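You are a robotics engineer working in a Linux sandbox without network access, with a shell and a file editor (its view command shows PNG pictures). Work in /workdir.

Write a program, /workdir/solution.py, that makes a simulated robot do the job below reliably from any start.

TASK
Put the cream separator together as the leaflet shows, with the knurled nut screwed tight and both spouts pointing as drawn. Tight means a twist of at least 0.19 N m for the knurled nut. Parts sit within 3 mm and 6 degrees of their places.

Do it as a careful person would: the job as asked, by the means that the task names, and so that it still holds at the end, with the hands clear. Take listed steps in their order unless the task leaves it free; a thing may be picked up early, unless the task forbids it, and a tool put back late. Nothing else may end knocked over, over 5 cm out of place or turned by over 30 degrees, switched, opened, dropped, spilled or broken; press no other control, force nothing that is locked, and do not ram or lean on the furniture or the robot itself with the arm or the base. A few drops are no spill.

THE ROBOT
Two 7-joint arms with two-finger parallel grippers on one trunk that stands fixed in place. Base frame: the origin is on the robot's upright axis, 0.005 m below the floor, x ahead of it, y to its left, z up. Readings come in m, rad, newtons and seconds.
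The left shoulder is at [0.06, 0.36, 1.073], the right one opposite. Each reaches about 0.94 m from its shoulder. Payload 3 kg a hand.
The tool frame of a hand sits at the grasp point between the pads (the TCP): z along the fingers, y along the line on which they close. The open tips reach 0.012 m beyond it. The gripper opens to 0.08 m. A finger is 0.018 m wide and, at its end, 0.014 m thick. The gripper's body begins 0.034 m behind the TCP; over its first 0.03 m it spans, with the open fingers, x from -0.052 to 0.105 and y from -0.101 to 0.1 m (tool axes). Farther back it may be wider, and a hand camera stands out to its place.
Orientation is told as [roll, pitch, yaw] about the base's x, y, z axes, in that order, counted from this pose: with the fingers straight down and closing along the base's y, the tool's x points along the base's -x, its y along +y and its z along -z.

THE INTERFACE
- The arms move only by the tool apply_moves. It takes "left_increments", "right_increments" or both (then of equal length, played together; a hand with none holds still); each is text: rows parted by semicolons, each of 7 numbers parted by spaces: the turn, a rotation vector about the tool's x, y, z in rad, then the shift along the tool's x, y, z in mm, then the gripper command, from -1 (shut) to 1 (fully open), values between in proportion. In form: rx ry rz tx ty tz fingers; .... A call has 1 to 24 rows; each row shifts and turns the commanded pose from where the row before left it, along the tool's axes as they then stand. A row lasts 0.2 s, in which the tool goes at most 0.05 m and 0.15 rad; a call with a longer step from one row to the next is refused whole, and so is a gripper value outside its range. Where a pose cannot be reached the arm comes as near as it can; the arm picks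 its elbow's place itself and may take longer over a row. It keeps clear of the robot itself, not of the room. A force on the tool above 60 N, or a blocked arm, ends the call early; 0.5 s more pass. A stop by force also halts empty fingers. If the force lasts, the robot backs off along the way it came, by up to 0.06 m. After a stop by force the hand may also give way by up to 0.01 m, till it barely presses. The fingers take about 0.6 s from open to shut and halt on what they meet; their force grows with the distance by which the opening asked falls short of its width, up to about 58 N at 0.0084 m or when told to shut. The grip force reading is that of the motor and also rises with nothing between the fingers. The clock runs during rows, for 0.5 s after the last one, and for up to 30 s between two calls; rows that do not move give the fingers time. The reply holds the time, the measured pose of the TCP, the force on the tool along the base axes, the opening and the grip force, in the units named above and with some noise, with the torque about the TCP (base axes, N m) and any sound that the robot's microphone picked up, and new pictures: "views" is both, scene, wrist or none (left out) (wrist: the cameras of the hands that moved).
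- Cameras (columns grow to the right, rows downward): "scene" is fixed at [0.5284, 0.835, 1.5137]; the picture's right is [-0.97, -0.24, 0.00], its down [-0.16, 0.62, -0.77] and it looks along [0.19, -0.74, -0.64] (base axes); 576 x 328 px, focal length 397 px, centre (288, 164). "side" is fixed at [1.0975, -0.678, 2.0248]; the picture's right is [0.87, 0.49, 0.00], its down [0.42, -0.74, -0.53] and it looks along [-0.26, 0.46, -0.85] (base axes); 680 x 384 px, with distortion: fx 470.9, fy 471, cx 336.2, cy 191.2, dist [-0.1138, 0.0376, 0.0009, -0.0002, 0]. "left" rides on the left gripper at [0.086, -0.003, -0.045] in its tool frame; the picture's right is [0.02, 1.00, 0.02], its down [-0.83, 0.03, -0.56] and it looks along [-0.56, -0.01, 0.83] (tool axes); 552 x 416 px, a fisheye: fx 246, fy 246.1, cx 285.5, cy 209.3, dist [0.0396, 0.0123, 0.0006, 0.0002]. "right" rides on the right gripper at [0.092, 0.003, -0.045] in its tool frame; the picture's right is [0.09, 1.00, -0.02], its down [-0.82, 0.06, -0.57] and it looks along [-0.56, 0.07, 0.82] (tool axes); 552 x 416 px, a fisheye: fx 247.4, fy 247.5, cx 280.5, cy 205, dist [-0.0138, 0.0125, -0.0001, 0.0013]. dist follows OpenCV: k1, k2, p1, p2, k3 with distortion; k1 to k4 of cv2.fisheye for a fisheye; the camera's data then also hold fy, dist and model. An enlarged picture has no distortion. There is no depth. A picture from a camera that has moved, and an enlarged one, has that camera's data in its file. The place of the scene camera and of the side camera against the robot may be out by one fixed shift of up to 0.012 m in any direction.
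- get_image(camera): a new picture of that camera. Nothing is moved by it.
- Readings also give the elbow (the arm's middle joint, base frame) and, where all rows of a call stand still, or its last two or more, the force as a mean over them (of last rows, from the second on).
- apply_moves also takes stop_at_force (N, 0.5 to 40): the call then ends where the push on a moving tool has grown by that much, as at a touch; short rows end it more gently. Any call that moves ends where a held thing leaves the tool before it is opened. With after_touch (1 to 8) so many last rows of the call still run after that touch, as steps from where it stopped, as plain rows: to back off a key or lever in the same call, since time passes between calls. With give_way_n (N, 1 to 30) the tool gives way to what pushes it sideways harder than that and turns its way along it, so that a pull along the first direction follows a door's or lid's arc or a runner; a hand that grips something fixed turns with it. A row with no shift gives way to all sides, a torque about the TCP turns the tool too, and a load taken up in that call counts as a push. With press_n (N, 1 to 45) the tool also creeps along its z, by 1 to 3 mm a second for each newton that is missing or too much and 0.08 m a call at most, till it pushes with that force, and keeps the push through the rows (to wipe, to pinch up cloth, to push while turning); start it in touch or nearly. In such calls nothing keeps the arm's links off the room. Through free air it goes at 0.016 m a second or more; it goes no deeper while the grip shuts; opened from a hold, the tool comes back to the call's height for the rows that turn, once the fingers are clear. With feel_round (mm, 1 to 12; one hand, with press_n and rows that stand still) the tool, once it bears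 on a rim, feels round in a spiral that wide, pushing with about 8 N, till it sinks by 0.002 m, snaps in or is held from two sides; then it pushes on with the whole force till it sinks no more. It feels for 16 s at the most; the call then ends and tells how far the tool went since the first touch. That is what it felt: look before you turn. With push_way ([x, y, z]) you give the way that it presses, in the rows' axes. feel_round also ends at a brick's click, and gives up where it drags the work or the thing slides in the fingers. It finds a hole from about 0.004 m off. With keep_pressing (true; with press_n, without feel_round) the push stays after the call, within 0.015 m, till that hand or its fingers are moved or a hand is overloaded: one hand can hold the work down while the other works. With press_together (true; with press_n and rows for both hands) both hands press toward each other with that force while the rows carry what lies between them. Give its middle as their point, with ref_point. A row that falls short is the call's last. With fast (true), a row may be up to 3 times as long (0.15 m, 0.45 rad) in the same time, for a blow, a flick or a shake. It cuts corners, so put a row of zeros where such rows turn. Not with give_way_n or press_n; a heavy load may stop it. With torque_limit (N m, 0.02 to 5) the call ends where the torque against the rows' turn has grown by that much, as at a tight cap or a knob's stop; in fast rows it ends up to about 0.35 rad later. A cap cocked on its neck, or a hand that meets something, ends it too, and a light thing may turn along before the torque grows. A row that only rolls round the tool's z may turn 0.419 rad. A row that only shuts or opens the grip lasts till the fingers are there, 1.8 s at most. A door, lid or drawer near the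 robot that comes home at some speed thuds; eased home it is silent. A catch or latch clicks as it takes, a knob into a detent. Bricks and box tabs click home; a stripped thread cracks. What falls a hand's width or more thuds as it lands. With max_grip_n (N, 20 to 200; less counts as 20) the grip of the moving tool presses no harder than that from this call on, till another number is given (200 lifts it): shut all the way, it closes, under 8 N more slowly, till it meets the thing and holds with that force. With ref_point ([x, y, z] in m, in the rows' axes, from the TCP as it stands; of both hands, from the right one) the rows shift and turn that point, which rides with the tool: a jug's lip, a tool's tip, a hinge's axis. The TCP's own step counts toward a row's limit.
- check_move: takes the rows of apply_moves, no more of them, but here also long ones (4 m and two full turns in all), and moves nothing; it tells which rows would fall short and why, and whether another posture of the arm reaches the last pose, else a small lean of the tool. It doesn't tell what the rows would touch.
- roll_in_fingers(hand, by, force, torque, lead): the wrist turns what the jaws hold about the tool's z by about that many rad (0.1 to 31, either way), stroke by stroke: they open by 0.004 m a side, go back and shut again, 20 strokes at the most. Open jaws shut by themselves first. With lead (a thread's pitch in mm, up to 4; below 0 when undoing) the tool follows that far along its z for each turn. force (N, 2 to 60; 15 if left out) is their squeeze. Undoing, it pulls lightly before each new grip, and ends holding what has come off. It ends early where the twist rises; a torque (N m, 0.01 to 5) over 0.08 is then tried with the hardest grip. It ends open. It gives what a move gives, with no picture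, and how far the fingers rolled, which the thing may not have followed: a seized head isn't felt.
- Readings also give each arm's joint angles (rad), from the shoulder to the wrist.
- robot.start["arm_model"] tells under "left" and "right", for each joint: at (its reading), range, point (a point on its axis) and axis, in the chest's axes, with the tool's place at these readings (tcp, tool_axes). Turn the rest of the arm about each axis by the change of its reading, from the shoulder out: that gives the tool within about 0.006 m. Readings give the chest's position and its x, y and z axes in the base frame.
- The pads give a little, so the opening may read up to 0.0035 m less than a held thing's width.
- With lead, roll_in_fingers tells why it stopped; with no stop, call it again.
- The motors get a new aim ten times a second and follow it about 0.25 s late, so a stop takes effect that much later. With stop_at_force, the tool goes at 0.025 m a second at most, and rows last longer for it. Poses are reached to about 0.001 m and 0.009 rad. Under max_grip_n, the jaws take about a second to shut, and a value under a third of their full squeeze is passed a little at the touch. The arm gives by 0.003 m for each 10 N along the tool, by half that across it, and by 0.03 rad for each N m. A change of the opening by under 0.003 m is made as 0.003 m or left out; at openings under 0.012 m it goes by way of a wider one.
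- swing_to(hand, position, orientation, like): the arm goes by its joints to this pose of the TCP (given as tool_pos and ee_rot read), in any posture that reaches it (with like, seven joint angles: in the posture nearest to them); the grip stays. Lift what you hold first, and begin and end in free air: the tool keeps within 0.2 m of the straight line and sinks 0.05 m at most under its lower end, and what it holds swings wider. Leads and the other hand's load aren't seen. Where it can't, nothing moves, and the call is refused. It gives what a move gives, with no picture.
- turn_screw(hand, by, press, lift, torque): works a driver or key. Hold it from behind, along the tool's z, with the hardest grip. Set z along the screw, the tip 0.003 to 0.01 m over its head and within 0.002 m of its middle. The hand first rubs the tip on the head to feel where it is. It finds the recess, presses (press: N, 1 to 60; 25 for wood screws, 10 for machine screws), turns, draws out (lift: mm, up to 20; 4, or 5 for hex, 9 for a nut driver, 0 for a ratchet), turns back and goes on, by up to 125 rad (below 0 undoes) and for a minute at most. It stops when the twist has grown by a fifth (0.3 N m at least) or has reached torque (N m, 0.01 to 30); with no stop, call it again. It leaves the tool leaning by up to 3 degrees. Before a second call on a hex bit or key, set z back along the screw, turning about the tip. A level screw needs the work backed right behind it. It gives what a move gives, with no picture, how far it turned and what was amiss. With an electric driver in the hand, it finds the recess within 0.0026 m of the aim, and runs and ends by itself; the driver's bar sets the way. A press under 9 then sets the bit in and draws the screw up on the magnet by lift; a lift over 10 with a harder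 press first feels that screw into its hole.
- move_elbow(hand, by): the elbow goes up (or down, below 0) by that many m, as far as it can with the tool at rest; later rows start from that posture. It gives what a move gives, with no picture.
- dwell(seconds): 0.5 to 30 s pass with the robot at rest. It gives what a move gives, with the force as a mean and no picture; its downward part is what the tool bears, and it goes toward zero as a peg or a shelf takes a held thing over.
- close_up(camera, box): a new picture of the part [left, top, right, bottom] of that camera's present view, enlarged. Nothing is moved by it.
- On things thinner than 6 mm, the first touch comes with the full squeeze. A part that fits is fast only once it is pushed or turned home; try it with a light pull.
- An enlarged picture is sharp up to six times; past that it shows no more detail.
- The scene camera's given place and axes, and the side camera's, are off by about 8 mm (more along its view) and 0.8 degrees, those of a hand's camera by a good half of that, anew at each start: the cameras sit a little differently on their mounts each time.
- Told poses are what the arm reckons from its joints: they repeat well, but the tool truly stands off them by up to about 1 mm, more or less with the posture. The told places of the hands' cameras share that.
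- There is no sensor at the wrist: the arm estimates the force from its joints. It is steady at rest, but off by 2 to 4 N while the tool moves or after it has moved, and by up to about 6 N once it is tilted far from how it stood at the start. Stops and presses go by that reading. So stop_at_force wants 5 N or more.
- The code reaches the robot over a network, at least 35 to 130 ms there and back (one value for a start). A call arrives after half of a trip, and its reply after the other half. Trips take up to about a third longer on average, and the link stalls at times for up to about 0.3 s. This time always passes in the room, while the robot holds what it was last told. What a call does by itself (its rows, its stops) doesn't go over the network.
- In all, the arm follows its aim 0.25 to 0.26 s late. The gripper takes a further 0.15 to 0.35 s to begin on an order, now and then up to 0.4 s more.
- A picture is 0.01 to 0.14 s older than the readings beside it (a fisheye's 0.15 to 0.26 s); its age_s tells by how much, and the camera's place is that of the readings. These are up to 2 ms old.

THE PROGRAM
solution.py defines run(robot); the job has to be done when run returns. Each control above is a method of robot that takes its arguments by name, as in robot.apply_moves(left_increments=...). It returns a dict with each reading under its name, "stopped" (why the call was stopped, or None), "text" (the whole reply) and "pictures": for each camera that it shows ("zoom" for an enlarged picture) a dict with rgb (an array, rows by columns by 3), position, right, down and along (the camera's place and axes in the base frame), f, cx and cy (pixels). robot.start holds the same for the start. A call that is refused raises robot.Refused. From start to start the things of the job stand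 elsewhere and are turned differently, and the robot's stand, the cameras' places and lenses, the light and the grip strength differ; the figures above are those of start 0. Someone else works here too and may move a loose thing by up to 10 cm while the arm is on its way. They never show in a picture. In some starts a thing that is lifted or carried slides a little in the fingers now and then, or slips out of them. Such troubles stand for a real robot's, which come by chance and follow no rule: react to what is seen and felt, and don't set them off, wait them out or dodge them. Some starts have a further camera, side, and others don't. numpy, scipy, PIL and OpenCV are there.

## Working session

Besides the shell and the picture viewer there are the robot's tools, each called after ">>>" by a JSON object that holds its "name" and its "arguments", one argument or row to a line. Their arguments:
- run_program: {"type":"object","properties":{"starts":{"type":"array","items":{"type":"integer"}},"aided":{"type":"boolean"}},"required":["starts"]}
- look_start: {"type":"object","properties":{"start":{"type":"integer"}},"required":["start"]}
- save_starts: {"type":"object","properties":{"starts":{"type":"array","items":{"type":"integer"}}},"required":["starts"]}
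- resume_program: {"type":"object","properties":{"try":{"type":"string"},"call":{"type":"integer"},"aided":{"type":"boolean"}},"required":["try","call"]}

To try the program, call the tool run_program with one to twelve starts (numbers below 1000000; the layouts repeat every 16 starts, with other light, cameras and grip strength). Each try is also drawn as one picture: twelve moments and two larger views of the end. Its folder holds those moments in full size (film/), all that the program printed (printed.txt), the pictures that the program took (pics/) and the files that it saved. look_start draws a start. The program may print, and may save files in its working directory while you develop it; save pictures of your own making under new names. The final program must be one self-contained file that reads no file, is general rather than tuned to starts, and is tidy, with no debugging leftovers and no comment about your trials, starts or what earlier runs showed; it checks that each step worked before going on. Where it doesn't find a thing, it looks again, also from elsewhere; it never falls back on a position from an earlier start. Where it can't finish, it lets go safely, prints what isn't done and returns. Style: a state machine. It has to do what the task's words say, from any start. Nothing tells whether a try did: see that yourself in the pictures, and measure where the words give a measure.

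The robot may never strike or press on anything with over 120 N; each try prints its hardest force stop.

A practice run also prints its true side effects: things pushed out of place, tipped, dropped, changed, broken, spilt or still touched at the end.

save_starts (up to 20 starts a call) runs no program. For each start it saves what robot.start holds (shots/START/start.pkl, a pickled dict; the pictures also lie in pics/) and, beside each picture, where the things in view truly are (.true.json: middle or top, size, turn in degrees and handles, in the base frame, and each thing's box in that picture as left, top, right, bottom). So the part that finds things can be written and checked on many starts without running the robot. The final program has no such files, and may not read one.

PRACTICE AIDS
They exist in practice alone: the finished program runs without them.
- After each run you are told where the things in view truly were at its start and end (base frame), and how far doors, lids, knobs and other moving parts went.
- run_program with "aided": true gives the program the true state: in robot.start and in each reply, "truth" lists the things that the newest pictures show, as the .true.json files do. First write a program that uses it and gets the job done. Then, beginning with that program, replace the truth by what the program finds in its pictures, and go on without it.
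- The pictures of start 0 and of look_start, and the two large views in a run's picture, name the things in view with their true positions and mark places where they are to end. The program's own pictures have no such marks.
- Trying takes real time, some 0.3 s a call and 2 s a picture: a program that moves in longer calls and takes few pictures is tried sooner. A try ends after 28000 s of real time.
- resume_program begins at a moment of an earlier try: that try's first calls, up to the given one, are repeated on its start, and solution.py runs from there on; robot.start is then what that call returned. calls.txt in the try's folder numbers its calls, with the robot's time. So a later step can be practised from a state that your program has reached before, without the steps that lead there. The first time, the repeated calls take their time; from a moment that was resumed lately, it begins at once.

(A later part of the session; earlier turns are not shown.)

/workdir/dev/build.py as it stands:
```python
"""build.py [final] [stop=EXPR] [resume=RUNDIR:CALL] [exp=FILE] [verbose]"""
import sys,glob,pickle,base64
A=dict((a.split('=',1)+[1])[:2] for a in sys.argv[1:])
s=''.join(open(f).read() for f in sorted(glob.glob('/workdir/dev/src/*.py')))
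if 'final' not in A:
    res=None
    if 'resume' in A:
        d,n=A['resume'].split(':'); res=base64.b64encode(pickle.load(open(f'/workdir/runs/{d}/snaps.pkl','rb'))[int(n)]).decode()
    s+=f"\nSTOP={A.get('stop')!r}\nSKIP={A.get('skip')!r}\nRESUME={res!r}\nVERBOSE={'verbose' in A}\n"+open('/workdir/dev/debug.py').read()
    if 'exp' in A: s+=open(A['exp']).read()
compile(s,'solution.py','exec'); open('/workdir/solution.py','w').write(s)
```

```bash
cd /workdir/dev && wc -l src/*.py debug.py build.py && cat src/50_job.py
```

```text
   97 src/10_geometry.py
  217 src/20_shapes.py
  326 src/30_vision.py
  209 src/40_hand.py
  657 src/50_job.py
  108 debug.py
   11 build.py
 1625 total
# ---------------------------------------------------------------------------------------------
# The job
# ---------------------------------------------------------------------------------------------

@dataclass(eq=False)
class Step:
    """One picture of the leaflet. Heights are those of the part's foot, in mm over the table."""
    shape: Shape
    onto: Shape                     # the part that centres it
    seat: float
    clear: float                    # above this height it passes over all that is built


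STEPS = [
    Step(BOWL, BASE, 72, 88),
    Step(RING, BOWL, 80.4, 158),
    *(Step(DISC, BOWL, 82 + 4.35 * i, 146) for i in range(4)),
    Step(TOP_DISC, BOWL, 99.4, 146),
    Step(HOOD, BOWL, 84, 146),
    Step(NUT, BOWL, 134, 146),
    Step(MILK, BASE, 66, 146),
    Step(CREAM, MILK, 112, 146),
    Step(CHAMBER, CREAM, 142, 148),
    Step(FLOAT, CHAMBER, 155.4, 188),
    Step(TANK, CHAMBER, 182, 188),
    Step(PLUG, TANK, 186, 261),
]
BASE_RIM, RING_RELEASE, THREAD_START, TUBE_TOP = 72, 96, 139, 146
LEVELS = {DISC: 19, TOP_DISC: 19, RING: 19, NUT: 10, PLUG: 10, HOLDER: 10}  # on the drying board
ALL_LEVELS = np.array([0, 10, 19])
USUAL_TABLE = 0.74
SURVEY_SPOTS = [(0.6, 0.15), (0.86, 0.15), (0.86, 0.45), (0.6, 0.45)]       # mirrored on the right
RING_LEAN = 0.5                     # keeps the hand off the bowl's tube when it lays the ring in
NUT_TORQUE, NUT_PITCH = 0.32, 1.5   # well over the 0.19 N m asked, as the torque reading is coarse
SEEN = 0.35                         # the least match that counts as having seen a thing
MOST_SETBACKS = 8                   # in one step


@dataclass(eq=False)
class Grip:
    hand: Hand
    tool: np.ndarray                # the tool's pose when the jaws shut
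    held: np.ndarray                # the part's pose in the tool frame
    opening: float                  # the jaws' opening on the way in
    width: float = 0.0              # their opening on the part; 0 while they don't hold it


class Assembly:
    """The state machine. Each state is a method that returns the next state."""

    def __init__(self, robot):
        self.robot = robot
        self.hands = [Hand(robot, "right"), Hand(robot, "left")]
        self.hand = self.hands[0]
        self.size, self.table = MM, USUAL_TABLE
        self.heading = 0.0          # of the base
        self.rails = None           # heading of the rails that the ring lies on
        self.drawn = {}             # headings on the leaflet, counted from the base's
        self.todo = list(STEPS)
        self.built, self.loose, self.fixtures = [], [], []
        self.part = self.grip = self.goal = None
        self.setbacks, self.failed_grips = 0, []

    def run(self):
        state = self.find_base
        while state:
            state = self.advance(state)

    def advance(self, state):
        try:
            return state()
        except (Setback, self.robot.Refused) as trouble:
            print(f"{state.__name__}: {trouble}")
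            self.setbacks += 1
            if state == self.finish:
                return None
            return self.recover if self.setbacks <= MOST_SETBACKS else self.finish

    # ----- Helpers -----

    @property
    def step(self):
        return self.todo[0]

    @property
    def holding(self):
        return bool(self.grip and self.grip.width and self.hand.opening > 0.5 * self.grip.width)

    def obstacles(self, without=None, floor=0.0):
        rows = [[0.7, 0.0, 2.0, self.table + floor]]
        for body in self.built + self.loose:
            if body is not without:
                rows += columns(body)
        return np.array(rows + self.fixtures)

    def neighbours(self, body):
        return [other for other in self.built + self.loose
                if other is not self.part and apart(other.pose, body.pose) < 0.2]

    def use(self, hand):
        """Makes this the working hand and gets the other one out of its way."""
        for other in self.hands:
            if other is not hand and apart(other.aim, other.rest) > 0.02:
                self.hand = other
                self.travel(other.rest)
        self.hand = hand

    def nearest_hand(self, place):
        return min(self.hands, key=lambda hand: np.linalg.norm(hand.shoulder - place)
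                   - 0.05 * (hand is self.hand))

    def travel(self, goal):
        """Takes the hand to the goal, higher than any loose part and over all else in between."""
        hand = self.hand
        points = hand.hull(hand.opening)
        if self.holding:
            points = np.vstack([points, apply(self.grip.held, body_points(self.part))])
        obstacles = self.obstacles(floor=90 * self.size)
        way = hand.way_to(goal)
        heights = []
        for tool in way:
            beside, above = gaps(np.vstack([apply(tool, points), hand.forearm(tool)]), obstacles)
            heights.append(tool[2, 3] + max(0.0, 0.02 - above[beside < 0.02].min()))
        index = np.arange(len(way))
        heights = (heights - 0.03 * np.maximum(abs(index[:, None] - index) - 1, 0)).max(1)
        way = [shift(z=z - tool[2, 3]) @ tool for tool, z in zip(way, heights)]
        if not hand.move(*way, goal):
            raise Setback(f"the {hand.side} arm was stopped on its way")

    def view_of(self, target, distance, radius, yaw=0.0, pitch=0.0):
        """Goes to look at a target, from as near to the asked side as the arm reaches."""
        hand = self.hand
        poses = [hand.viewpoint(target, distance, hand.bearing(target) + yaw * share, pitch - back)
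                 for share in (1, 0.7, 0.4, 0) for back in np.arange(0, 0.85 - 0.5 * share, 0.05)]
        hand.jaw = WIDE_OPEN
        self.travel(next((tool for tool in poses if hand.strain(tool) < 0.6), poses[-1]))
        return hand.look(target, radius)

    def tool_at(self, height):
        """The tool's pose with the held part on the separator's axis, its foot at that height."""
        return self.goal @ shift(z=height * self.size) @ inverse(self.grip.held)

    def foot_height(self):
        return ((self.hand.pose @ self.grip.held)[2, 3] - self.goal[2, 3]) / self.size

    # ----- Getting to know the scene -----

    def find_base(self):
        self.use(self.hands[0])
        for y in (-0.05, -0.25, 0.12):
            spot = np.array([0.72, y + 0.01 * self.setbacks, self.table])
            view = self.view_of(spot, 0.52, 0.27, -0.4, 0.2)
            found = [body for size in np.arange(0.88, 1.13, 0.04) * MM
                     for body in candidates(view, Body(BASE, standing(spot), size), 0.3, 1)]
            best = best_of(found, 0.45)
            if best:
                self.built, self.size = [best], best.size
                return self.measure_base
        raise Setback("the separator's base wasn't found")

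    def measure_base(self):
        """A hand views the base from several sides and touches its rim, which calibrates it."""
        self.use(next(hand for hand in self.hands if hand.base is None))
        hand, base = self.hand, self.built[0]
        first = hand is self.hands[0]
        views, sightings = [], []
        for yaw, pitch, distance in ((0, 0.3, 0.34), (1.3, 0, 0.21), (0.7, -0.3, 0.3),
                                     (0, 0, 0.18), (-0.7, -0.3, 0.3), (-1.3, 0, 0.21)):
            view = self.view_of(apply(base.drawing, UP * 55), distance, 0.025 + 0.25 * distance,
                                yaw + 0.05 * self.setbacks, pitch)
            sizes = base.size * (1 + steps(0.06 if views else 0.12, 0.02))
            seen = search(view, [Body(BASE, base.pose, size) for size in sizes], 0.025)
            seen = refine([view], seen, UPRIGHT)
            if seen.match > SEEN:
                base = seen if first and not views else base
                views.append(view)
                sightings.append(seen)
        if len(views) < 4:
            raise Setback("the base wasn't seen well enough")
        size_leeway = 0.05 if first else 0.0002
        _, base, error = calibrate(views, sightings, hand.told_mount, base,
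                                   (0.01, 0.01, 0.01, size_leeway))
        if error > 2:
            raise Setback("the views of the base don't agree")
        self.built = [base]
        rim = self.touch_rim(base)
        base.pose[2, 3] = rim - BASE_RIM * base.size
        hand.mount, base, _ = calibrate(views, sightings, hand.told_mount, base,
                                        (0.01, 0.01, 0, size_leeway))
        base.pose[2, 3] = rim - BASE_RIM * base.size
        hand.base, self.built, self.size = base, [base], base.size
        if not first:
            return self.survey
        for view in views:
            view.eye = view.tool @ hand.mount
        bolts = best_heading(views, Body(BOLTS, base.pose, base.size), np.pi / 2)
        bolts = refine(views, bolts, (0.0005, 0.0005, 0.0005, 0, 0, 0.1))
        self.heading, self.table = heading_of(bolts.pose), base.pose[2, 3]
        return self.read_leaflet

    def touch_rim(self, base):
        """The height of the base's rim, felt with the shut fingertips."""
        hand = self.hand
        toward = standing(apply(base.drawing, UP * BASE_RIM), hand.bearing(place_of(base.pose)))
        spot = apply(toward, (-52 * base.size - 0.006, 0, TIP))
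        tool = tool_pose(spot, heading_of(toward) - hand.outward * np.pi / 2)
        if hand.spare_reach(tool) < 0.005:
            return self.hands[0].base.top - 16 * base.size if self.hands[0].base else toward[2, 3]
        hand.jaw = 0.0
        self.travel(shift(z=0.02) @ tool)
        for _ in range(3):
            touched = not hand.feel_to(shift(z=-0.008) @ tool)
            if not touched or hand.pose[2, 3] < spot[2] + 0.006:
                break
        height = hand.pose[2, 3] - TIP
        hand.rise(0.04)
        if not touched:
            raise Setback("the base's rim wasn't felt")
        return height

    def read_leaflet(self):
        """Finds the leaflet's view from above and reads the spouts' directions off it."""
        behind = standing(place_of(self.built[0].pose), self.heading)
        for y, yaw, pitch in ((-0.08, -0.3, 0), (0.0, 0.3, 0.2), (-0.2, -0.7, 0.2), (0.15, 0, -0.2)):
            sheet = behind @ shift(0.28, y, 0.04) @ turn(y=-np.pi / 3)
            view = self.view_of(place_of(sheet), 0.42, 0.16, yaw + 0.1 * self.setbacks, pitch)
            plan = best_of([body for size in np.arange(0.24, 0.35, 0.015) * MM
                            for body in candidates(view, Body(PLAN, sheet, size), 0.2, 1)], 0.25)
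            if plan is None:
                continue
            view = self.view_of(plan.middle, 0.3, 0.05, yaw, pitch)
            sizes = plan.size * (1 + steps(0.08, 0.02))
            plan = search(view, [Body(PLAN, plan.pose, size) for size in sizes], 0.012)
            plan = refine([view], plan, (0.01, 0.01, 0.01, 0.02, 0.05, 0.15), (), (5, 4, 2.5, 2))
            drawn = {shape: drawn_direction(view, plan, shape.colour) for shape in (MILK, CREAM)}
            if plan.match > SEEN and None not in drawn.values():
                self.drawn = {**drawn, PLUG: np.pi / 2}
                face = apply(plan.pose, grid(np.arange(0, 0.3, 0.05), np.arange(-0.04, 0.42, 0.04)))
                self.fixtures += [[x + 0.025, y, 0.04, z] for x, y, z in face]
                return self.measure_base
        raise Setback("the spouts' directions couldn't be read off the leaflet")

    def survey(self):
        """Looks the table over and notes where each loose part lies."""
        wanted = [step.shape for step in self.todo] + [HOLDER]
        found = []
        for hand in sorted(self.hands, key=lambda hand: hand is not self.hand):
            self.use(hand)
            for x, y in SURVEY_SPOTS:
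                spot = np.array([x, y * hand.outward - 0.02, self.table])
                view = self.view_of(spot + UP * 0.03, 0.48, 0.21, -hand.bearing(spot), 1.04 - 1.15 * x)
                for shape in dict.fromkeys(wanted):
                    guess = Body(shape, standing(spot + UP * LEVELS.get(shape, 0) * self.size), self.size)
                    found += candidates(view, guess, 0.22, wanted.count(shape) + 1, self.built)
        self.loose = []
        for body in sorted(found, key=lambda body: -body.match):
            if body.shape in wanted and body.match > SEEN and stands_free(body, self.loose + self.built):
                wanted.remove(body.shape)
                self.loose.append(body)
        discs = [place_of(body.pose) for body in self.loose if body.shape is DISC]
        if self.rails is None:
            if len(discs) < 2:
                raise Setback("the drying board wasn't found")
            self.rails = np.median([np.arctan2(b[1] - a[1], b[0] - a[0])
                                    for a, b in product(discs, discs) if b[1] > a[1]])
            board = [apply(standing(disc, self.rails), (0, -0.036, 0)) for disc in discs]
            self.fixtures += [[x, y, 0.085, self.table + 0.004] for x, y, _ in board]
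        return self.choose

    def look_for(self):
        """Looks for the part that is due: round its last place first, then all over the table."""
        shape = self.step.shape
        spots = [np.array([x, y * side, self.table]) for x, y in SURVEY_SPOTS for side in (-1, 1)]
        if self.part and self.part.shape is shape:
            spots.insert(0, np.array([*self.part.middle[:2], self.table]))
            self.loose = [body for body in self.loose if body is not self.part]
        for spot in sorted(spots, key=lambda spot: np.linalg.norm(spot - spots[0])):
            self.use(self.nearest_hand(spot))
            view = self.view_of(spot + UP * 0.02, 0.42, 0.19, 0.5 * np.sin(2 * self.setbacks - 2), 0.25)
            found = [body for level in ALL_LEVELS * self.size for body in candidates(
                view, Body(shape, standing(spot + UP * level), self.size), 0.22, 5, self.built)]
            best = best_of([body for body in found if stands_free(body, self.loose + self.built)], 0.45)
            if best:
                self.part = best
                self.loose.append(best)
                return self.choose
        raise Setback(f"the {shape.name} wasn't found")

    # ----- Taking a part -----

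    def grips(self, hand, part):
        """Ways to take a standing part, each with a cost."""
        shape = part.shape
        opening = min(WIDE_OPEN, shape.grip_width * part.size + (0.012 if shape is RING else 0.016))
        fingers = shift(z=TIP) @ FINGERS_DOWN
        yaws = np.radians(np.arange(0, 360, 7.5))
        if shape in (RING, PLUG):
            yaws = (self.rails + np.pi / 2 if shape is RING else heading_of(part.pose)) + yaws[::24]
        for yaw in yaws:
            centre = standing(apply(part.drawing, UP * shape.grip_z), yaw)
            if not shape.grip_radius:
                for lean in steps(shape.lean, 0.075):
< truncated lines 312-375 >
...8 + body.shape.extent * body.size]
        for part in parts + sorted(in_the_way, key=lambda body: -body.top):
            self.part, self.grip = part, self.plan_grip(part)
            if self.grip:
                return self.approach
        raise Setback(f"the {self.step.shape.name} can't be reached")

    def approach(self):
        """Goes over the part and measures its place from two heights."""
        part, grip, hand = self.part, self.grip, self.grip.hand
        self.use(hand)
        hand.jaw = WIDE_OPEN
        levels = hand.base.pose[2, 3] + ALL_LEVELS * self.size
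        others = self.neighbours(part)
        seen, views = part, []
        for go, height, span in ((self.travel, 0.08, 0.02), (hand.move, 0.02, 0.006)):
            go(shift(z=part.top + TIP + height - grip.tool[2, 3]) @ grip.tool)
            views.append(hand.look(seen.middle, 0.8 * part.shape.extent * part.size + span + 0.005))
            seen = search(views[-1], spun(seen, steps(0.1 * bool(part.shape.period), 0.05)), span, others)
            seen = refine(views[-1:], seen, UPRIGHT, others)
            if seen.match < SEEN:
                raise Setback(f"the {part.shape.name} is no longer where it was")
        seen = refine(views, seen, UPRIGHT, others)
        level = levels[abs(levels - seen.pose[2, 3]).argmin()]
        if abs(level - seen.pose[2, 3]) < 0.003:
            sight = seen.middle - place_of(views[-1].eye)
            seen.pose[:3, 3] += sight * (level - seen.pose[2, 3]) / sight[2]
            seen = refine(views, seen, ON_ITS_LEVEL, others, (2.5, 2))
        grip.tool = seen.pose @ inverse(part.pose) @ grip.tool
        if part.shape.grip_z < 0 and level < levels[-1]:
            raised = shift(z=0.0005 - part.shape.grip_z * part.size) @ grip.tool
            grip.tool, grip.held = raised, inverse(raised) @ grip.tool @ grip.held
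        strayed = np.linalg.norm(seen.middle - part.middle) > 0.006
        part.pose = seen.pose
        return self.choose if strayed else self.take

    def take(self):
        part, grip, hand = self.part, self.grip, self.hand
        width = part.shape.grip_width * part.size
        self.failed_grips.append(grip.tool)
        hand.jaw = grip.opening
        hand.settle(shift(z=part.top + TIP + 0.004 - grip.tool[2, 3]) @ grip.tool, within=0.5 * MM)
        if not (hand.feel_to(grip.tool, 8, 0.005) or hand.feel_to(grip.tool, 8)):
            if hand.pose[2, 3] > grip.tool[2, 3] + 0.0015:
                raise Setback(f"the hand met something on its way to the {part.shape.name}")
        if part.shape is RING:
            hand.set_jaw(width - 0.0012, max_grip_n=200)    # squeezed harder, it goes out of round
        else:
            hand.set_jaw(0, max_grip_n=200 if part.shape.grip_radius else 40)
        if not max(width - 0.005, 0.0007) < hand.opening < width + 0.003:
            raise Setback(f"the {part.shape.name} isn't between the fingers")
        grip.width = hand.opening
        self.loose.remove(part)
        if part.shape in (DISC, TOP_DISC):
            self.fixtures.append([*part.pose[:2, 3], 0.015, part.pose[2, 3] + 0.02])    # its peg
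        if not hand.rise(0.03, pace=0.01):
            raise Setback(f"the {part.shape.name} didn't come up with the hand")
        return self.carry

    # ----- Putting it on -----

    def carry(self):
        cost, heading = self.plan_seating(self.grip)
        if self.part.shape is not self.step.shape or cost == np.inf:
            return self.set_down
        self.goal = standing(place_of(self.hand.base.pose), heading)
        self.travel(self.tool_at(self.step.clear + 25))
        return self.line_up

    def measure_in_hand(self):
        """Finds how the part sits in the fingers, which may have changed since it was gripped."""
        part, grip, hand = self.part, self.grip, self.hand
        part.pose = hand.pose @ grip.held
        if part.shape.grip_radius:
            view = hand.look()
        else:
            view = hand.look(part.middle, part.shape.extent * part.size + 0.012)
        fits = []
        for pivot in (0, 0.12, -0.12, 0.25, -0.25, 0.4, -0.4):
            guess = part.at(view.tool @ turn(y=pivot) @ grip.held)
            seen = search(view, [guess], 0.012, axes=view.eye[:3, :3])
            if part.shape.period > np.pi:
                seen = best_heading([view], refine([view], seen, ANY_WAY), 0.15)
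            fits.append(refine([view], seen, ANY_WAY, (), (6, 4, 2.5, 2)))
            if fits[0].match > 0.55:
                break
        seen = best_of(fits, 0.3)
        if seen is None:
            raise Setback(f"the {part.shape.name} isn't seen in the hand")
        part.pose, grip.held = seen.pose, inverse(view.tool) @ seen.pose

    def line_up(self):
        """Measures the held part and, where the fit is close, the part that it goes onto."""
        part, hand = self.part, self.hand
        if not self.holding:
            raise Setback(f"the {part.shape.name} has left the fingers")
        if part.shape is RING:
            return self.lay_ring
        self.measure_in_hand()
        if not part.shape.grip_radius:
            onto = next(body for body in self.built if body.shape is self.step.onto)
            others = [part] + [body for body in self.built if body is not onto]
            view = hand.look(onto.middle, min(0.8 * onto.shape.extent * onto.size + 0.012, 0.075))
            seen = refine([view], search(view, [onto], 0.003, others), ON_ITS_LEVEL, others)
            if seen.match > 0.3:
                self.goal[:2, 3] = seen.pose[:2, 3]
        return self.set_down if hand.strain(self.tool_at(self.step.seat)) == np.inf else self.lower

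    def lowest_foot(self):
        """How far down the held part goes before the gripper's body meets the bowl's tube."""
        points = apply(inverse(self.grip.held), self.hand.hull(self.hand.opening))
        over_tube = points[np.hypot(points[:, 0], points[:, 1]) < 0.017, 2]
        return TUBE_TOP + (0.003 - over_tube.min(initial=0.06)) / self.size

    def lower(self):
        """Feels the part down onto its seat. Where it catches, it is turned and shifted a little."""
        shape, hand, step = self.part.shape, self.hand, self.step
        end = {DISC: max(self.lowest_foot(), step.seat + 7), NUT: THREAD_START}.get(shape, step.seat)
        hand.settle(self.tool_at(step.clear + 3), place_of(self.grip.held))
        for attempt in range(8):
            hand.feel_to(self.tool_at(end - 2.5 * (shape is not DISC)), pace=0.004)
            height = self.foot_height()
            if height < end + 1.8:
                return self.let_go
            if not self.holding:
                break
            hand.rise(0.003)
            if not shape.period:
                self.goal = self.goal @ turn(z=-0.23 * np.sign(hand.twist(self.grip.tool) - hand.twist_range.mean()))
            hand.move(self.tool_at(height + 3))
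        raise Setback(f"the {shape.name} didn't go down onto its seat")

    def lay_ring(self):
        """The hand can't follow the ring into the bowl, so it lets go just over the bowl's rim."""
        hand, end = self.hand, self.tool_at(RING_RELEASE)
        outward = unit(end[:3, 2] * (-1, -1, 0))
        hand.settle(shift(*0.002 * outward) @ self.tool_at(self.step.clear), (0, 0, TIP), MM)
        if not (hand.feel_to(end, pace=0.004) or hand.feel_to(end)):
            raise Setback("the hand met something on its way down with the rubber ring")
        hand.settle(end, (0, 0, TIP))
        self.release(self.grip.width + 0.0042)
        hand.move(hand.aim @ shift(z=-0.065), pace=0.02)
        return self.check

    def release(self, opening):
        self.grip.width = 0.0
        self.hand.set_jaw(opening, max_grip_n=200)

    def let_go(self):
        shape = self.part.shape
        self.release(shape.grip_width * self.size + (0.004 if shape.grip_radius else 0.012))
        self.hand.rise(0.05, pace=0.015)
        return self.screw if shape is NUT else self.check

    def screw(self):
        """Takes the nut from straight above and turns it till the twist tells that it is tight."""
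        height = (THREAD_START + NUT.grip_z) * self.size + TIP
        places = {hand: place_of(hand.base.pose) + UP * height for hand in self.hands}
        places[self.hand] = place_of(self.goal) + UP * height
        tools = {hand: tool_pose(place, hand.bearing(place) + hand.twist_range.mean())
                 for hand, place in places.items()}
        self.use(min(self.hands, key=lambda hand: hand.strain(tools[hand]) + (hand is not self.hand)))
        hand, tool = self.hand, tools[self.hand]
        hand.jaw = NUT.grip_width * self.size + 0.012
        self.travel(shift(z=0.035) @ tool)
        hand.feel_to(tool, pace=0.005)
        hand.settle(tool)
        reply = hand.read(self.robot.roll_in_fingers(hand=hand.side, by=31, force=25,
                                                     torque=NUT_TORQUE, lead=NUT_PITCH))
        hand.aim = hand.pose
        hand.rise(0.04, pace=0.015)
        if "torque asked" not in (reply["stopped"] or ""):
            raise Setback("the knurled nut didn't come tight")
        return self.check

    # ----- Checking and putting right -----

    def inspect(self, seated, yaw):
        """Looks at a part that should be on its seat, and finds how it really sits."""
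        reach = seated.shape.extent * seated.size
        view = self.view_of(seated.middle, 0.16 + 1.2 * reach, reach + 0.012, yaw)
        others = self.built
        guesses = [seated.at(shift(z=z * MM) @ seated.pose) for z in (0, 1.5, 3, 5, 7, 10)]
        if seated.shape is RING:
            guesses += [body.at(body.pose @ shift(z=0.005) @ turn(y=0.165))
                        for body in spun(seated, np.arange(12) * np.pi / 6)]
        seen = search(view, guesses, 0.008 if seated.shape in (RING, FLOAT) else 0.002, others)
        if seated.shape.period > np.pi:
            seen = best_heading([view], seen, 0.3)
        return refine([view], seen, ANY_WAY, others)

    def sits_right(self, seen, seated):
        shape = seen.shape
        twist = heading_of(seen.pose) - self.heading - self.drawn.get(shape, 0.0)
        return (seen.match > SEEN and np.linalg.norm(seen.middle - seated.middle) < 0.0026
                and tilt_of(seen.pose) < 0.06
                and (not shape.period or abs(wrapped(twist, shape.period)) < 0.05))

    def check(self):
        part = self.part
        part.pose = self.goal @ shift(z=self.step.seat * self.size)
        fits = []
        for yaw in (np.clip(self.hand.twist(self.hand.aim), -1.5, 1.5), 0.6, -0.6):
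            fits.append(self.inspect(part, yaw))
            if self.sits_right(fits[-1], part):
                self.built.append(part)
                self.todo.pop(0)
                self.part, self.setbacks, self.failed_grips = None, 0, []
                return self.choose
        seen = best_of(fits, 0.25)
        if seen is None:
            raise Setback(f"the {part.shape.name} isn't seen on its seat")
        part.pose = seen.pose
        self.setbacks += 1
        if self.setbacks > MOST_SETBACKS:
            return self.finish
        if part.shape is RING:
            return self.tuck_ring
        part.pose = standing(place_of(seen.pose), heading_of(seen.pose))
        self.loose.append(part)
        return self.choose

    def tuck_ring(self):
        """With the side of the shut fingers, pushes in the ring where it lies on the bowl's rim."""
        rim = apply(self.part.drawing, circle(RING.radius, 0)[:, :3]) - place_of(self.goal)
        spot = rim[(np.hypot(rim[:, 0], rim[:, 1]) + rim[:, 2]).argmax()]
        frame = standing(place_of(self.goal), np.arctan2(spot[1], spot[0]))
        tools = [[frame @ turn(z=off) @ shift(radius + 0.009, 0, 90 * self.size + 0.001 + TIP) @ FINGERS_DOWN
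                  for radius in (np.hypot(*spot[:2]) + 0.005, 28.5 * self.size)] for off in (0, 0.4, -0.4)]
        hand, (start, end) = min(product(self.hands, tools), key=lambda way: way[0].strain(way[1][0]) > 0.8)
        self.use(hand)
        hand.jaw = 0.0
        self.travel(shift(z=0.08) @ start)
        hand.feel_to(start, pace=0.005)
        hand.settle(start)
        hand.feel_to(end, pace=0.001)
        hand.move(start, shift(z=0.08) @ start, pace=0.015)
        return self.check

    def set_down(self):
        """Stands the held part on a free spot of the table, in reach of both arms if there is one."""
        part, grip, hand = self.part, self.grip, self.hand
        obstacles = self.obstacles()[1:]
        spots = grid(np.arange(0.52, 0.85, 0.02), steps(0.5, 0.02), (self.table,))
        room = gaps(spots, obstacles)[0].min(1) - part.radius
        distance = np.max([np.linalg.norm(spots - hand.shoulder, axis=1) for hand in self.hands], 0)
        ranking = np.argsort(distance - 3 * np.minimum(room, 0.06))
        points = np.vstack([hand.hull(grip.opening), apply(grip.held, body_points(part))])
        now = heading_of(hand.pose @ grip.held)
        for spot, off in product(spots[ranking[room[ranking] > 0.015]], sorted(steps(3, 0.5), key=abs)):
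            tool = standing(spot, now + off) @ inverse(grip.held)
            if hand.strain(tool) < 0.5 and clearance(apply(tool, points), obstacles) > 0.01:
                self.travel(shift(z=0.025) @ tool)
                hand.feel_to(shift(z=-0.003) @ tool, pace=0.004)
                self.release(grip.opening)
                hand.rise(0.05, pace=0.015)
                part.pose = standing(spot, now + off)
                self.loose.append(part)
                self.setbacks += 1
                return self.choose if self.setbacks <= MOST_SETBACKS else self.finish
        raise Setback(f"there is no free spot for the {part.shape.name}")

    def recover(self):
        """After a setback: gets the hand clear and decides where to take the job up again."""
        hand = self.hand
        if not self.holding and self.grip and self.grip.width:
            self.part.pose, self.grip.width = hand.pose @ self.grip.held, 0.0
        if self.grip and not self.holding:
            hand.set_jaw(max(hand.jaw, self.grip.opening))
        hand.rise(np.clip(self.table + 0.25 - hand.pose[2, 3], 0.0, 0.1), pace=0.015)
        if self.holding:
            return self.set_down if self.setbacks % 3 == 0 else self.carry
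        if self.hands[0].base is None:
            return self.find_base
        if not self.drawn:
            return self.read_leaflet
        if self.hands[1].base is None:
            return self.measure_base
        due = self.part and self.part.shape is self.step.shape
        return self.look_for if due and self.setbacks % 3 else self.survey

    def finish(self):
        for step in self.todo:
            print(f"Not done: the {step.shape.name} isn't in its place.")
        if self.holding:
            self.set_down()
        self.use(self.hand)
        self.travel(self.hand.rest)


def run(robot):
    Assembly(robot).run()
```

```bash
cd /workdir/dev && cat src/40_hand.py && cat debug.py build.py
```

```text
# ---------------------------------------------------------------------------------------------
# Moving
# ---------------------------------------------------------------------------------------------

class Setback(Exception):
    """A step didn't work out."""


ARM_SPAN = 0.714                    # shoulder to wrist, just short of a stretched elbow
WRIST_BACK, WRIST_ASIDE = 0.207, 0.088      # the wrist's place, from the TCP
WIDE_OPEN = 0.08
PICTURE_AGE = 0.4                   # the arm has to stand still this long before a picture


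def lean_and_yaw(tool):
    """Splits a tool pose into a turn about the upright and the lean that follows it."""
    axis = np.cross(-UP, tool[:3, 2])
    lean = unit(axis) * np.arctan2(np.linalg.norm(axis), -tool[2, 2])
    return lean, heading_of(turn(*-lean) @ tool @ FINGERS_DOWN)


def tool_pose(place, yaw=0.0, pitch=0.0, roll=0.0):
    return standing(place, yaw) @ turn(x=roll) @ turn(y=pitch) @ FINGERS_DOWN


class Hand:
    def __init__(self, robot, side):
        self.robot, self.side = robot, side
        self.outward = 1 if side == "left" else -1
        self.read(robot.start)
        self.aim, self.jaw = self.pose, WIDE_OPEN
        self.lens = robot.start["pictures"][side]
        self.told_mount = self.mount = inverse(self.pose) @ camera_pose(self.lens)
        model = robot.start["arm_model"][side]
        self.shoulder = np.add(robot.start["chest position"], model["point"][0])
        self.twist_range = np.sort(np.sign(model["axis"][6][2]) * np.array(model["range"][6]))
        self.rest = tool_pose((0.42, 0.52 * self.outward, 1.17))
        self.base = None            # the separator's base, as this arm measures it

    def read(self, reply):
        self.reply = reply
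        self.pose = shift(*reply[f"{self.side}_tool_pos"])
        self.pose[:3, :3] = Rotation.from_euler("xyz", reply[f"{self.side}_ee_rot"]).as_matrix()
        self.pose = self.pose @ FINGERS_DOWN
        self.opening = reply[f"{self.side}_opening"]
        self.force = np.array(reply[f"{self.side}_wrist_force"])
        self.torque = np.array(reply[f"{self.side}_torque"])
        return reply

    def bearing(self, place):
        return np.arctan2(place[1] - self.shoulder[1], place[0] - self.shoulder[0])

    def twist(self, tool):
        """About how far the last joint is turned at a pose."""
        middle = self.twist_range.mean()
        return middle + wrapped(lean_and_yaw(tool)[1] - self.bearing(place_of(tool)) - middle)

    def spare_reach(self, tool):
        x, y, z = apply(inverse(tool), self.shoulder)
        return ARM_SPAN - np.hypot(np.hypot(x, y) - WRIST_ASIDE, z + WRIST_BACK)

    def strain(self, tool):
        """0 for an easy pose, rising toward the arm's limits, and infinite beyond them."""
        reach = self.spare_reach(tool)
        twist = np.ptp(self.twist_range) / 2 - abs(self.twist(tool) - self.twist_range.mean()) - 0.2
        if reach < 0 or twist < 0:
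            return np.inf
        return max(0, 1 - reach / 0.02) ** 2 + 0.5 * max(0, 1 - twist / 0.3)

    def way_to(self, goal):
        """Poses from here to the goal, turning the way that the last joint allows."""
        ends = [np.r_[place_of(tool), lean_and_yaw(tool)[0],
                      self.twist(tool) + self.bearing(place_of(tool))] for tool in (self.aim, goal)]
        change = ends[1] - ends[0]
        count = int(max(np.linalg.norm(change[:2]) / 0.025, np.linalg.norm(change[3:]) / 0.12)) + 2
        return [shift(*at[:3]) @ turn(*at[3:6]) @ turn(z=at[6]) @ FINGERS_DOWN
                for at in np.linspace(*ends, count)]

    def move(self, *goals, pace=0.045, spin=0.14, **options):
        """Goes through the poses in straight lines. Tells whether it did so without a stop."""
        poses = [self.aim]
        for goal in goals:
            start, step = poses[-1], inverse(poses[-1]) @ goal
            count = int(max(np.linalg.norm(place_of(step)) / pace,
                            np.linalg.norm(turn_of(step)) / spin)) + 1
            poses += [between(start, goal, (i + 1) / count) for i in range(count)]
        for first in range(0, len(poses) - 1, 24):
            leg = poses[first:first + 25]
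            rows = [[*turn_of(step), *place_of(step) / MM, 2 * self.jaw / WIDE_OPEN - 1]
                    for step in (inverse(a) @ b for a, b in zip(leg, leg[1:]))]
            text = "; ".join(" ".join(f"{value:.5f}" for value in row) for row in rows)
            self.read(self.robot.apply_moves(**{f"{self.side}_increments": text}, **options))
            if self.reply["stopped"] or "out of reach" in self.reply["text"]:
                self.aim = self.nearest_on(leg)
                return False
            self.aim = leg[-1]
        return True

    def nearest_on(self, poses):
        """Where along the poses a stopped move has left the commanded pose."""
        def gap(pose):
            miss = inverse(pose) @ self.pose
            return np.hypot(np.linalg.norm(place_of(miss)), 0.1 * np.linalg.norm(turn_of(miss)))

        nearest = min((between(a, b, share) for a, b in zip(poses, poses[1:])
                       for share in np.linspace(0, 1, 21)), key=gap)
        return nearest if gap(nearest) < 0.004 else self.pose

    def settle(self, goal, point=(0, 0, 0), within=0.3 * MM):
        """Moves in free air till a point of the tool is where the goal pose has it."""
        self.move(goal, pace=0.02)
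        for _ in range(3):
            error = apply(self.pose, point) - apply(goal, point)
            twist = turn_of(self.pose @ inverse(goal))
            twist *= abs(twist) > 0.007
            if np.linalg.norm(error * (1, 1, 0.5)) < within and not twist.any():
                break
            self.aim = nudged(goal, 0.7 * np.r_[error, twist], apply(goal, point))
            self.move(goal)

    def feel_to(self, goal, force=6.0, pace=0.002):
        """Goes to the goal gently. Tells whether it got there without touching anything."""
        return self.move(goal, pace=pace, stop_at_force=force)

    def press_down(self, force, rows, **options):
        way = (self.aim[:3, :3].T @ -UP).tolist()
        self.move(*[self.aim] * rows, press_n=force, push_way=way, **options)
        self.aim = self.pose

    def rise(self, by, **options):
        return self.move(shift(z=by) @ self.aim, **options)

    def set_jaw(self, opening, **options):
        self.jaw = float(np.clip(opening, 0, WIDE_OPEN))
        self.move(self.aim, **options)

    def viewpoint(self, target, distance, yaw=0.0, pitch=0.0, roll=0.0):
        """The tool pose from which the camera looks straight at the target."""
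        tool = tool_pose((0, 0, 0), yaw, pitch, roll)
        return shift(*(target - apply(tool @ self.mount, UP * distance))) @ tool

    def look(self, target=None, radius=None):
        """A picture: the whole view, or an enlarged one of a ball round the target."""
        time.sleep(PICTURE_AGE)
        if target is None:
            picture = self.robot.get_image(camera=self.side)["pictures"][self.side]
        else:
            seen = apply(inverse(self.pose @ self.mount), target)
            half = max(42, self.lens["f"] * np.arctan2(radius, np.linalg.norm(seen)))
            size = np.array(self.lens["rgb"].shape[1::-1])
            centre = np.clip(lens_pixels(self.lens, seen), half, size - half)
            box = [int(edge) for edge in (*(centre - half), *(centre + half))]
            picture = self.robot.close_up(camera=self.side, box=box)["pictures"]["zoom"]
        tool = camera_pose(picture) @ inverse(self.told_mount)
        return View(picture, tool, self.mount, self.opening)

    def hull(self, opening):
        """Points on the underside and the sides of the hand, in the tool frame."""
        camera = place_of(self.told_mount)
        boxes = finger_boxes(opening) + [
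            ((-0.032, -0.035, -0.105), (0.06, 0.035, -0.078)),
            ((-0.053, -0.017, -0.08), (-0.03, 0.017, -0.044)),
            (camera + (-0.016, -0.015, -0.035), camera + (0.026, 0.015, 0.004)),
            ((-0.06, -0.09, -0.2), (0.06, 0.09, -0.105))]
        return np.vstack([grid(*(np.linspace(a, b, int((b - a) / spacing) + 2)
                                 for a, b, spacing in zip(low, high, (0.015, 0.012, 0.04))))
                          for low, high in boxes])

    def forearm(self, tool):
        """Points under the wrist and the forearm, in the base frame."""
        toward = unit(apply(inverse(tool), self.shoulder) * (1, 1, 0))
        wrist = apply(tool, toward * WRIST_ASIDE - UP * WRIST_BACK)
        frame = standing(wrist, self.bearing(wrist)) @ turn(y=0.2)
        return apply(frame, grid(np.arange(-0.2, 0.05, 0.04), (-0.07, 0, 0.07), (-0.06,)))


def columns(body):
    """Upright columns that cover a body, as rows of x, y, radius and the height of the top."""
    shape = body.shape
    if tilt_of(body.pose) > 0.3:
        reach = shape.extent * body.size
        return [[*body.middle[:2], reach, body.middle[2] + reach]]
    spots = [(0, r, z) for r, z in shape.profile
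             if not any(r2 >= r and z2 >= z and (r2, z2) != (r, z) for r2, z2 in shape.profile)]
    for low, high in shape.boxes:
        top = high[2] if shape is PLUG else shape.height - 7
        spots += [(x, high[1] + 2, top) for x in np.linspace(low[0] + 6, high[0] - 6, 5)]
    return [[*apply(body.drawing, (x, 0, z))[:2], r * body.size, apply(body.drawing, (x, 0, z))[2]]
            for x, r, z in spots]


def gaps(points, obstacles):
    """For each point and column: how far the point is beside it, and how far above it."""
    beside = np.hypot(points[:, None, 0] - obstacles[:, 0], points[:, None, 1] - obstacles[:, 1])
    return beside - obstacles[:, 2], points[:, None, 2] - obstacles[:, 3]


def clearance(points, obstacles):
    return np.maximum(*gaps(points, obstacles)).min()


def body_points(body):
    """Points that span a body, in its own frame."""
    points = [circle(r, z)[::3, :3] for r, z in body.shape.profile]
    points += [grid(np.linspace(low[0], high[0], 5), (low[1], high[1]), (low[2] - 4,))
               for low, high in body.shape.boxes]
    return np.vstack(points) * body.size




# ======================= development layer =======================
import pickle, time, traceback
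np.set_printoptions(suppress=True, precision=1, linewidth=200)
LOG = []
def log(*a): LOG.append(' '.join(str(x) for x in a))
class Spy:
    def __init__(s, robot): s.r = robot; s.start = robot.start; s.Refused = robot.Refused; s.n = 0; s.truth = list(robot.start.get('truth') or []); s.last = []; s.clock = 0
    def __getattr__(s, name):
        def call(**kw):
            s.n += 1
            r = getattr(s.r, name)(**kw)
            s.clock = r.get('clock', s.clock)
            if r.get('pictures'): s.last = r.get('truth') or []
            extra = [l for l in r['text'].split('\n') if not l.startswith(('clock', 'left_', 'right_', 'chest', 'left joints', 'right joints')) and 'of its own' not in l and 'stops so far' not in l and l.strip()]
            side = kw.get('hand') or ('left' if 'left_increments' in kw else 'right' if 'right_increments' in kw else None)
            opts = {k: v for k, v in kw.items() if 'increments' not in k}
            if side and (extra or opts or VERBOSE):
                log('      #%d %s' % (s.n, name if name != 'apply_moves' else ''), opts, np.array(r[side + '_tool_pos']) * 1e3, 'F', r[side + '_wrist_force'], 'Tz', r[side + '_torque'][2], 'o', r[side + '_opening'], r[side + '_grip_force'],
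                    ' | '.join(extra).replace('the force on the tool changed by as much as was asked; the commanded pose now lies on the row\'s line, as far along as the tool got', 'touch'))
            elif extra and name == 'dwell': log('      #%d dwell' % s.n, extra)
            return r
        return call
def desc(b): return '%s %s h%.1f t%.1f m%.2f' % (b.shape.name, place_of(b.pose) * 1e3, np.degrees(heading_of(b.pose)), np.degrees(tilt_of(b.pose)), b.match)
def true(spy, b):
    c = [t for t in spy.last if t['name'] == b.shape.name]
    if not c: return ''
    t = min(c, key=lambda t: np.linalg.norm(np.array(t['centre']) - b.middle)); C = np.array(t['centre'])
    if 'spout' in t['name']: C = C - 33.8 * b.size * np.array([np.cos(np.radians(t['yaw'])), np.sin(np.radians(t['yaw'])), 0])
    return 'TRUE-seen %s yaw %s tilt %s z %s' % ((C - b.middle) * 1e3, t.get('yaw'), t.get('tilt'), t.get('foot_top_z', t.get('top_z')))
VIEWS = []; SNAPS = {}; CUR = {}
_look = Hand.look
def look(self, *a, **k):
    v = _look(self, *a, **k); job = CUR['job']
    v.rec = dict(n=self.robot.n, picture=dict(v.picture, rgb=None), tool=v.tool, mount=self.mount, opening=v.opening, side=self.side, state=CUR['state'], truth=self.robot.last, size=job.size, table=job.table, fits=[],
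                 built=[(b.shape.name, b.pose.copy()) for b in job.built], part=job.part and (job.part.shape.name, job.part.pose.copy()), held=job.grip and job.grip.held.copy())
    VIEWS.append(v.rec); return v
Hand.look = look
_refine = refine
def refine(views, body, leeway, others=(), *a, **k):
    b = _refine(views, body, leeway, others, *a, **k)
    for v in views:
        if hasattr(v, 'rec'): v.rec['fits'].append((b.shape.name, b.pose.copy(), b.size, b.match, [(o.shape.name, o.pose.copy()) for o in others]))
    if CUR['state'] not in ('survey', 'find_base', 'look_for', 'measure_base') and (CUR['state'] != 'read_leaflet' or a and len(a[0]) == 4): log('    fit#%d' % CUR['job'].robot.n, len(views), desc(b), true(CUR['job'].robot, b))
    return b
_cal = calibrate
def calibrate(views, sightings, mount, base, leeway):
    m, b, e = _cal(views, sightings, mount, base, leeway)
    log('    cal', place_of(inverse(mount) @ m) * 1e3, turn_of(inverse(mount) @ m) * 1e3, place_of(b.pose) * 1e3, 's %.4f err %.2f' % (b.size * 1e3, e)); return m, b, e
ALL = {s.name: s for s in globals().copy().values() if isinstance(s, Shape)}
class P(pickle.Pickler):
    def persistent_id(s, o):
        if isinstance(o, Shape): return ('shape', o.name)
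        if isinstance(o, Step): return ('step', STEPS.index(o))
        if isinstance(o, Spy): return ('spy', 0)
        if isinstance(o, np.ndarray) and o.size > 50000: return ('arr', o.shape)
def run(robot):
    import io, base64
    spy = Spy(robot); t0 = time.time()
    if RESUME:
        class U(pickle.Unpickler):
            def persistent_load(s, k): return ALL[k[1]] if k[0] == 'shape' else STEPS[k[1]] if k[0] == 'step' else spy if k[0] == 'spy' else np.zeros(k[1], np.uint8) if k[0] == 'arr' else globals()[k[1]]
        job, name, spy.n = U(io.BytesIO(base64.b64decode(RESUME))).load()
    else:
        job = Assembly(spy); name = None
        T = {t['name']: t for t in spy.truth}
        if 'drying board' in T: log('true scale %.3f table %.3f' % (T['drying board']['size'][0] / .3, T['drying board']['foot_top_z'][0]))
    CUR['job'] = job
    adv = Assembly.advance
    class P2(P):
        def persistent_id(s, o): return ('cls', o.__name__) if isinstance(o, type) and globals().get(o.__name__) is o else P.persistent_id(s, o)
    def dump(self, name):
        f = io.BytesIO(); P2(f).dump((self, name, spy.n)); SNAPS.setdefault(spy.n, f.getvalue())
    CUR['dump'] = dump
    def advance(self, state):
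        CUR['state'] = state.__name__
        dump(self, state.__name__)
        if STOP and eval(STOP, globals(), dict(job=self, state=state.__name__, done=len(STEPS) - len(self.todo))): return None
        log('@%d t%.0f r%.0f %s %s %s' % (spy.n, spy.clock, time.time() - t0, state.__name__, self.todo[0].shape.name if self.todo else '', self.hand.side))
        nxt = adv(self, state)
        if state.__name__ == 'read_leaflet': log('    drawn', [round(np.degrees(v), 1) for v in self.drawn.values()])
        if state.__name__ == 'look_for' and self.part: log('    ', desc(self.part), true(spy, self.part))
        if state.__name__ == 'survey':
            spy.last, keep = spy.truth, spy.last
            for b in self.loose: log('    ', desc(b), true(spy, b))
        if state.__name__ == 'find_base' and self.built: log('    ', desc(self.built[0]), self.size)
        if state.__name__ == 'measure_base': log('    heading %.1f' % np.degrees(self.heading))
        if state.__name__ == 'choose' and self.grip and self.todo:
            g = self.grip; l, y = lean_and_yaw(g.tool)
            log('    grip', g.hand.side, 'yaw %.0f lean %.2f reach %.3f room %.3f' % (np.degrees(y), np.linalg.norm(l), g.hand.spare_reach(g.tool), clearance(apply(g.tool, g.hand.hull(g.opening)), self.obstacles(self.part)[1:])))
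        if state.__name__ == 'take': CUR['held'] = self.grip.held.copy()
        if state.__name__ == 'line_up' and 'held' in CUR:
            log('    in hand: shift', (place_of(self.grip.held) - place_of(CUR['held'])) * 1e3, 'turn', np.degrees(turn_of(self.grip.held @ inverse(CUR['held']))))
        return nxt
    Assembly.advance = advance
    import builtins
    globals()['print'] = lambda *a, **k: (log('PRINT', *a), builtins.print(*a, **k))
    try:
        if SKIP: job.todo = [s for s in job.todo if s.shape not in eval(SKIP)]
        if 'experiment' in globals(): CUR['state'] = 'exp'; experiment(job, spy)
        elif name:
            state = getattr(job, name)
            while state: state = job.advance(state)
        else: job.run()
    except Exception: log(traceback.format_exc()); builtins.print(traceback.format_exc()[-700:])
    builtins.print('done %d, real %.0f s' % (len(STEPS) - len(job.todo), time.time() - t0))
    open('log.txt', 'w').write('\n'.join(LOG) + '\n'); pickle.dump(VIEWS, open('views.pkl', 'wb')); pickle.dump(SNAPS, open('snaps.pkl', 'wb'))
"""build.py [final] [stop=EXPR] [resume=RUNDIR:CALL] [exp=FILE] [verbose]"""
import sys,glob,pickle,base64
A=dict((a.split('=',1)+[1])[:2] for a in sys.argv[1:])
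s=''.join(open(f).read() for f in sorted(glob.glob('/workdir/dev/src/*.py')))
if 'final' not in A:
    res=None
    if 'resume' in A:
        d,n=A['resume'].split(':'); res=base64.b64encode(pickle.load(open(f'/workdir/runs/{d}/snaps.pkl','rb'))[int(n)]).decode()
    s+=f"\nSTOP={A.get('stop')!r}\nSKIP={A.get('skip')!r}\nRESUME={res!r}\nVERBOSE={'verbose' in A}\n"+open('/workdir/dev/debug.py').read()
    if 'exp' in A: s+=open(A['exp']).read()
compile(s,'solution.py','exec'); open('/workdir/solution.py','w').write(s)
```

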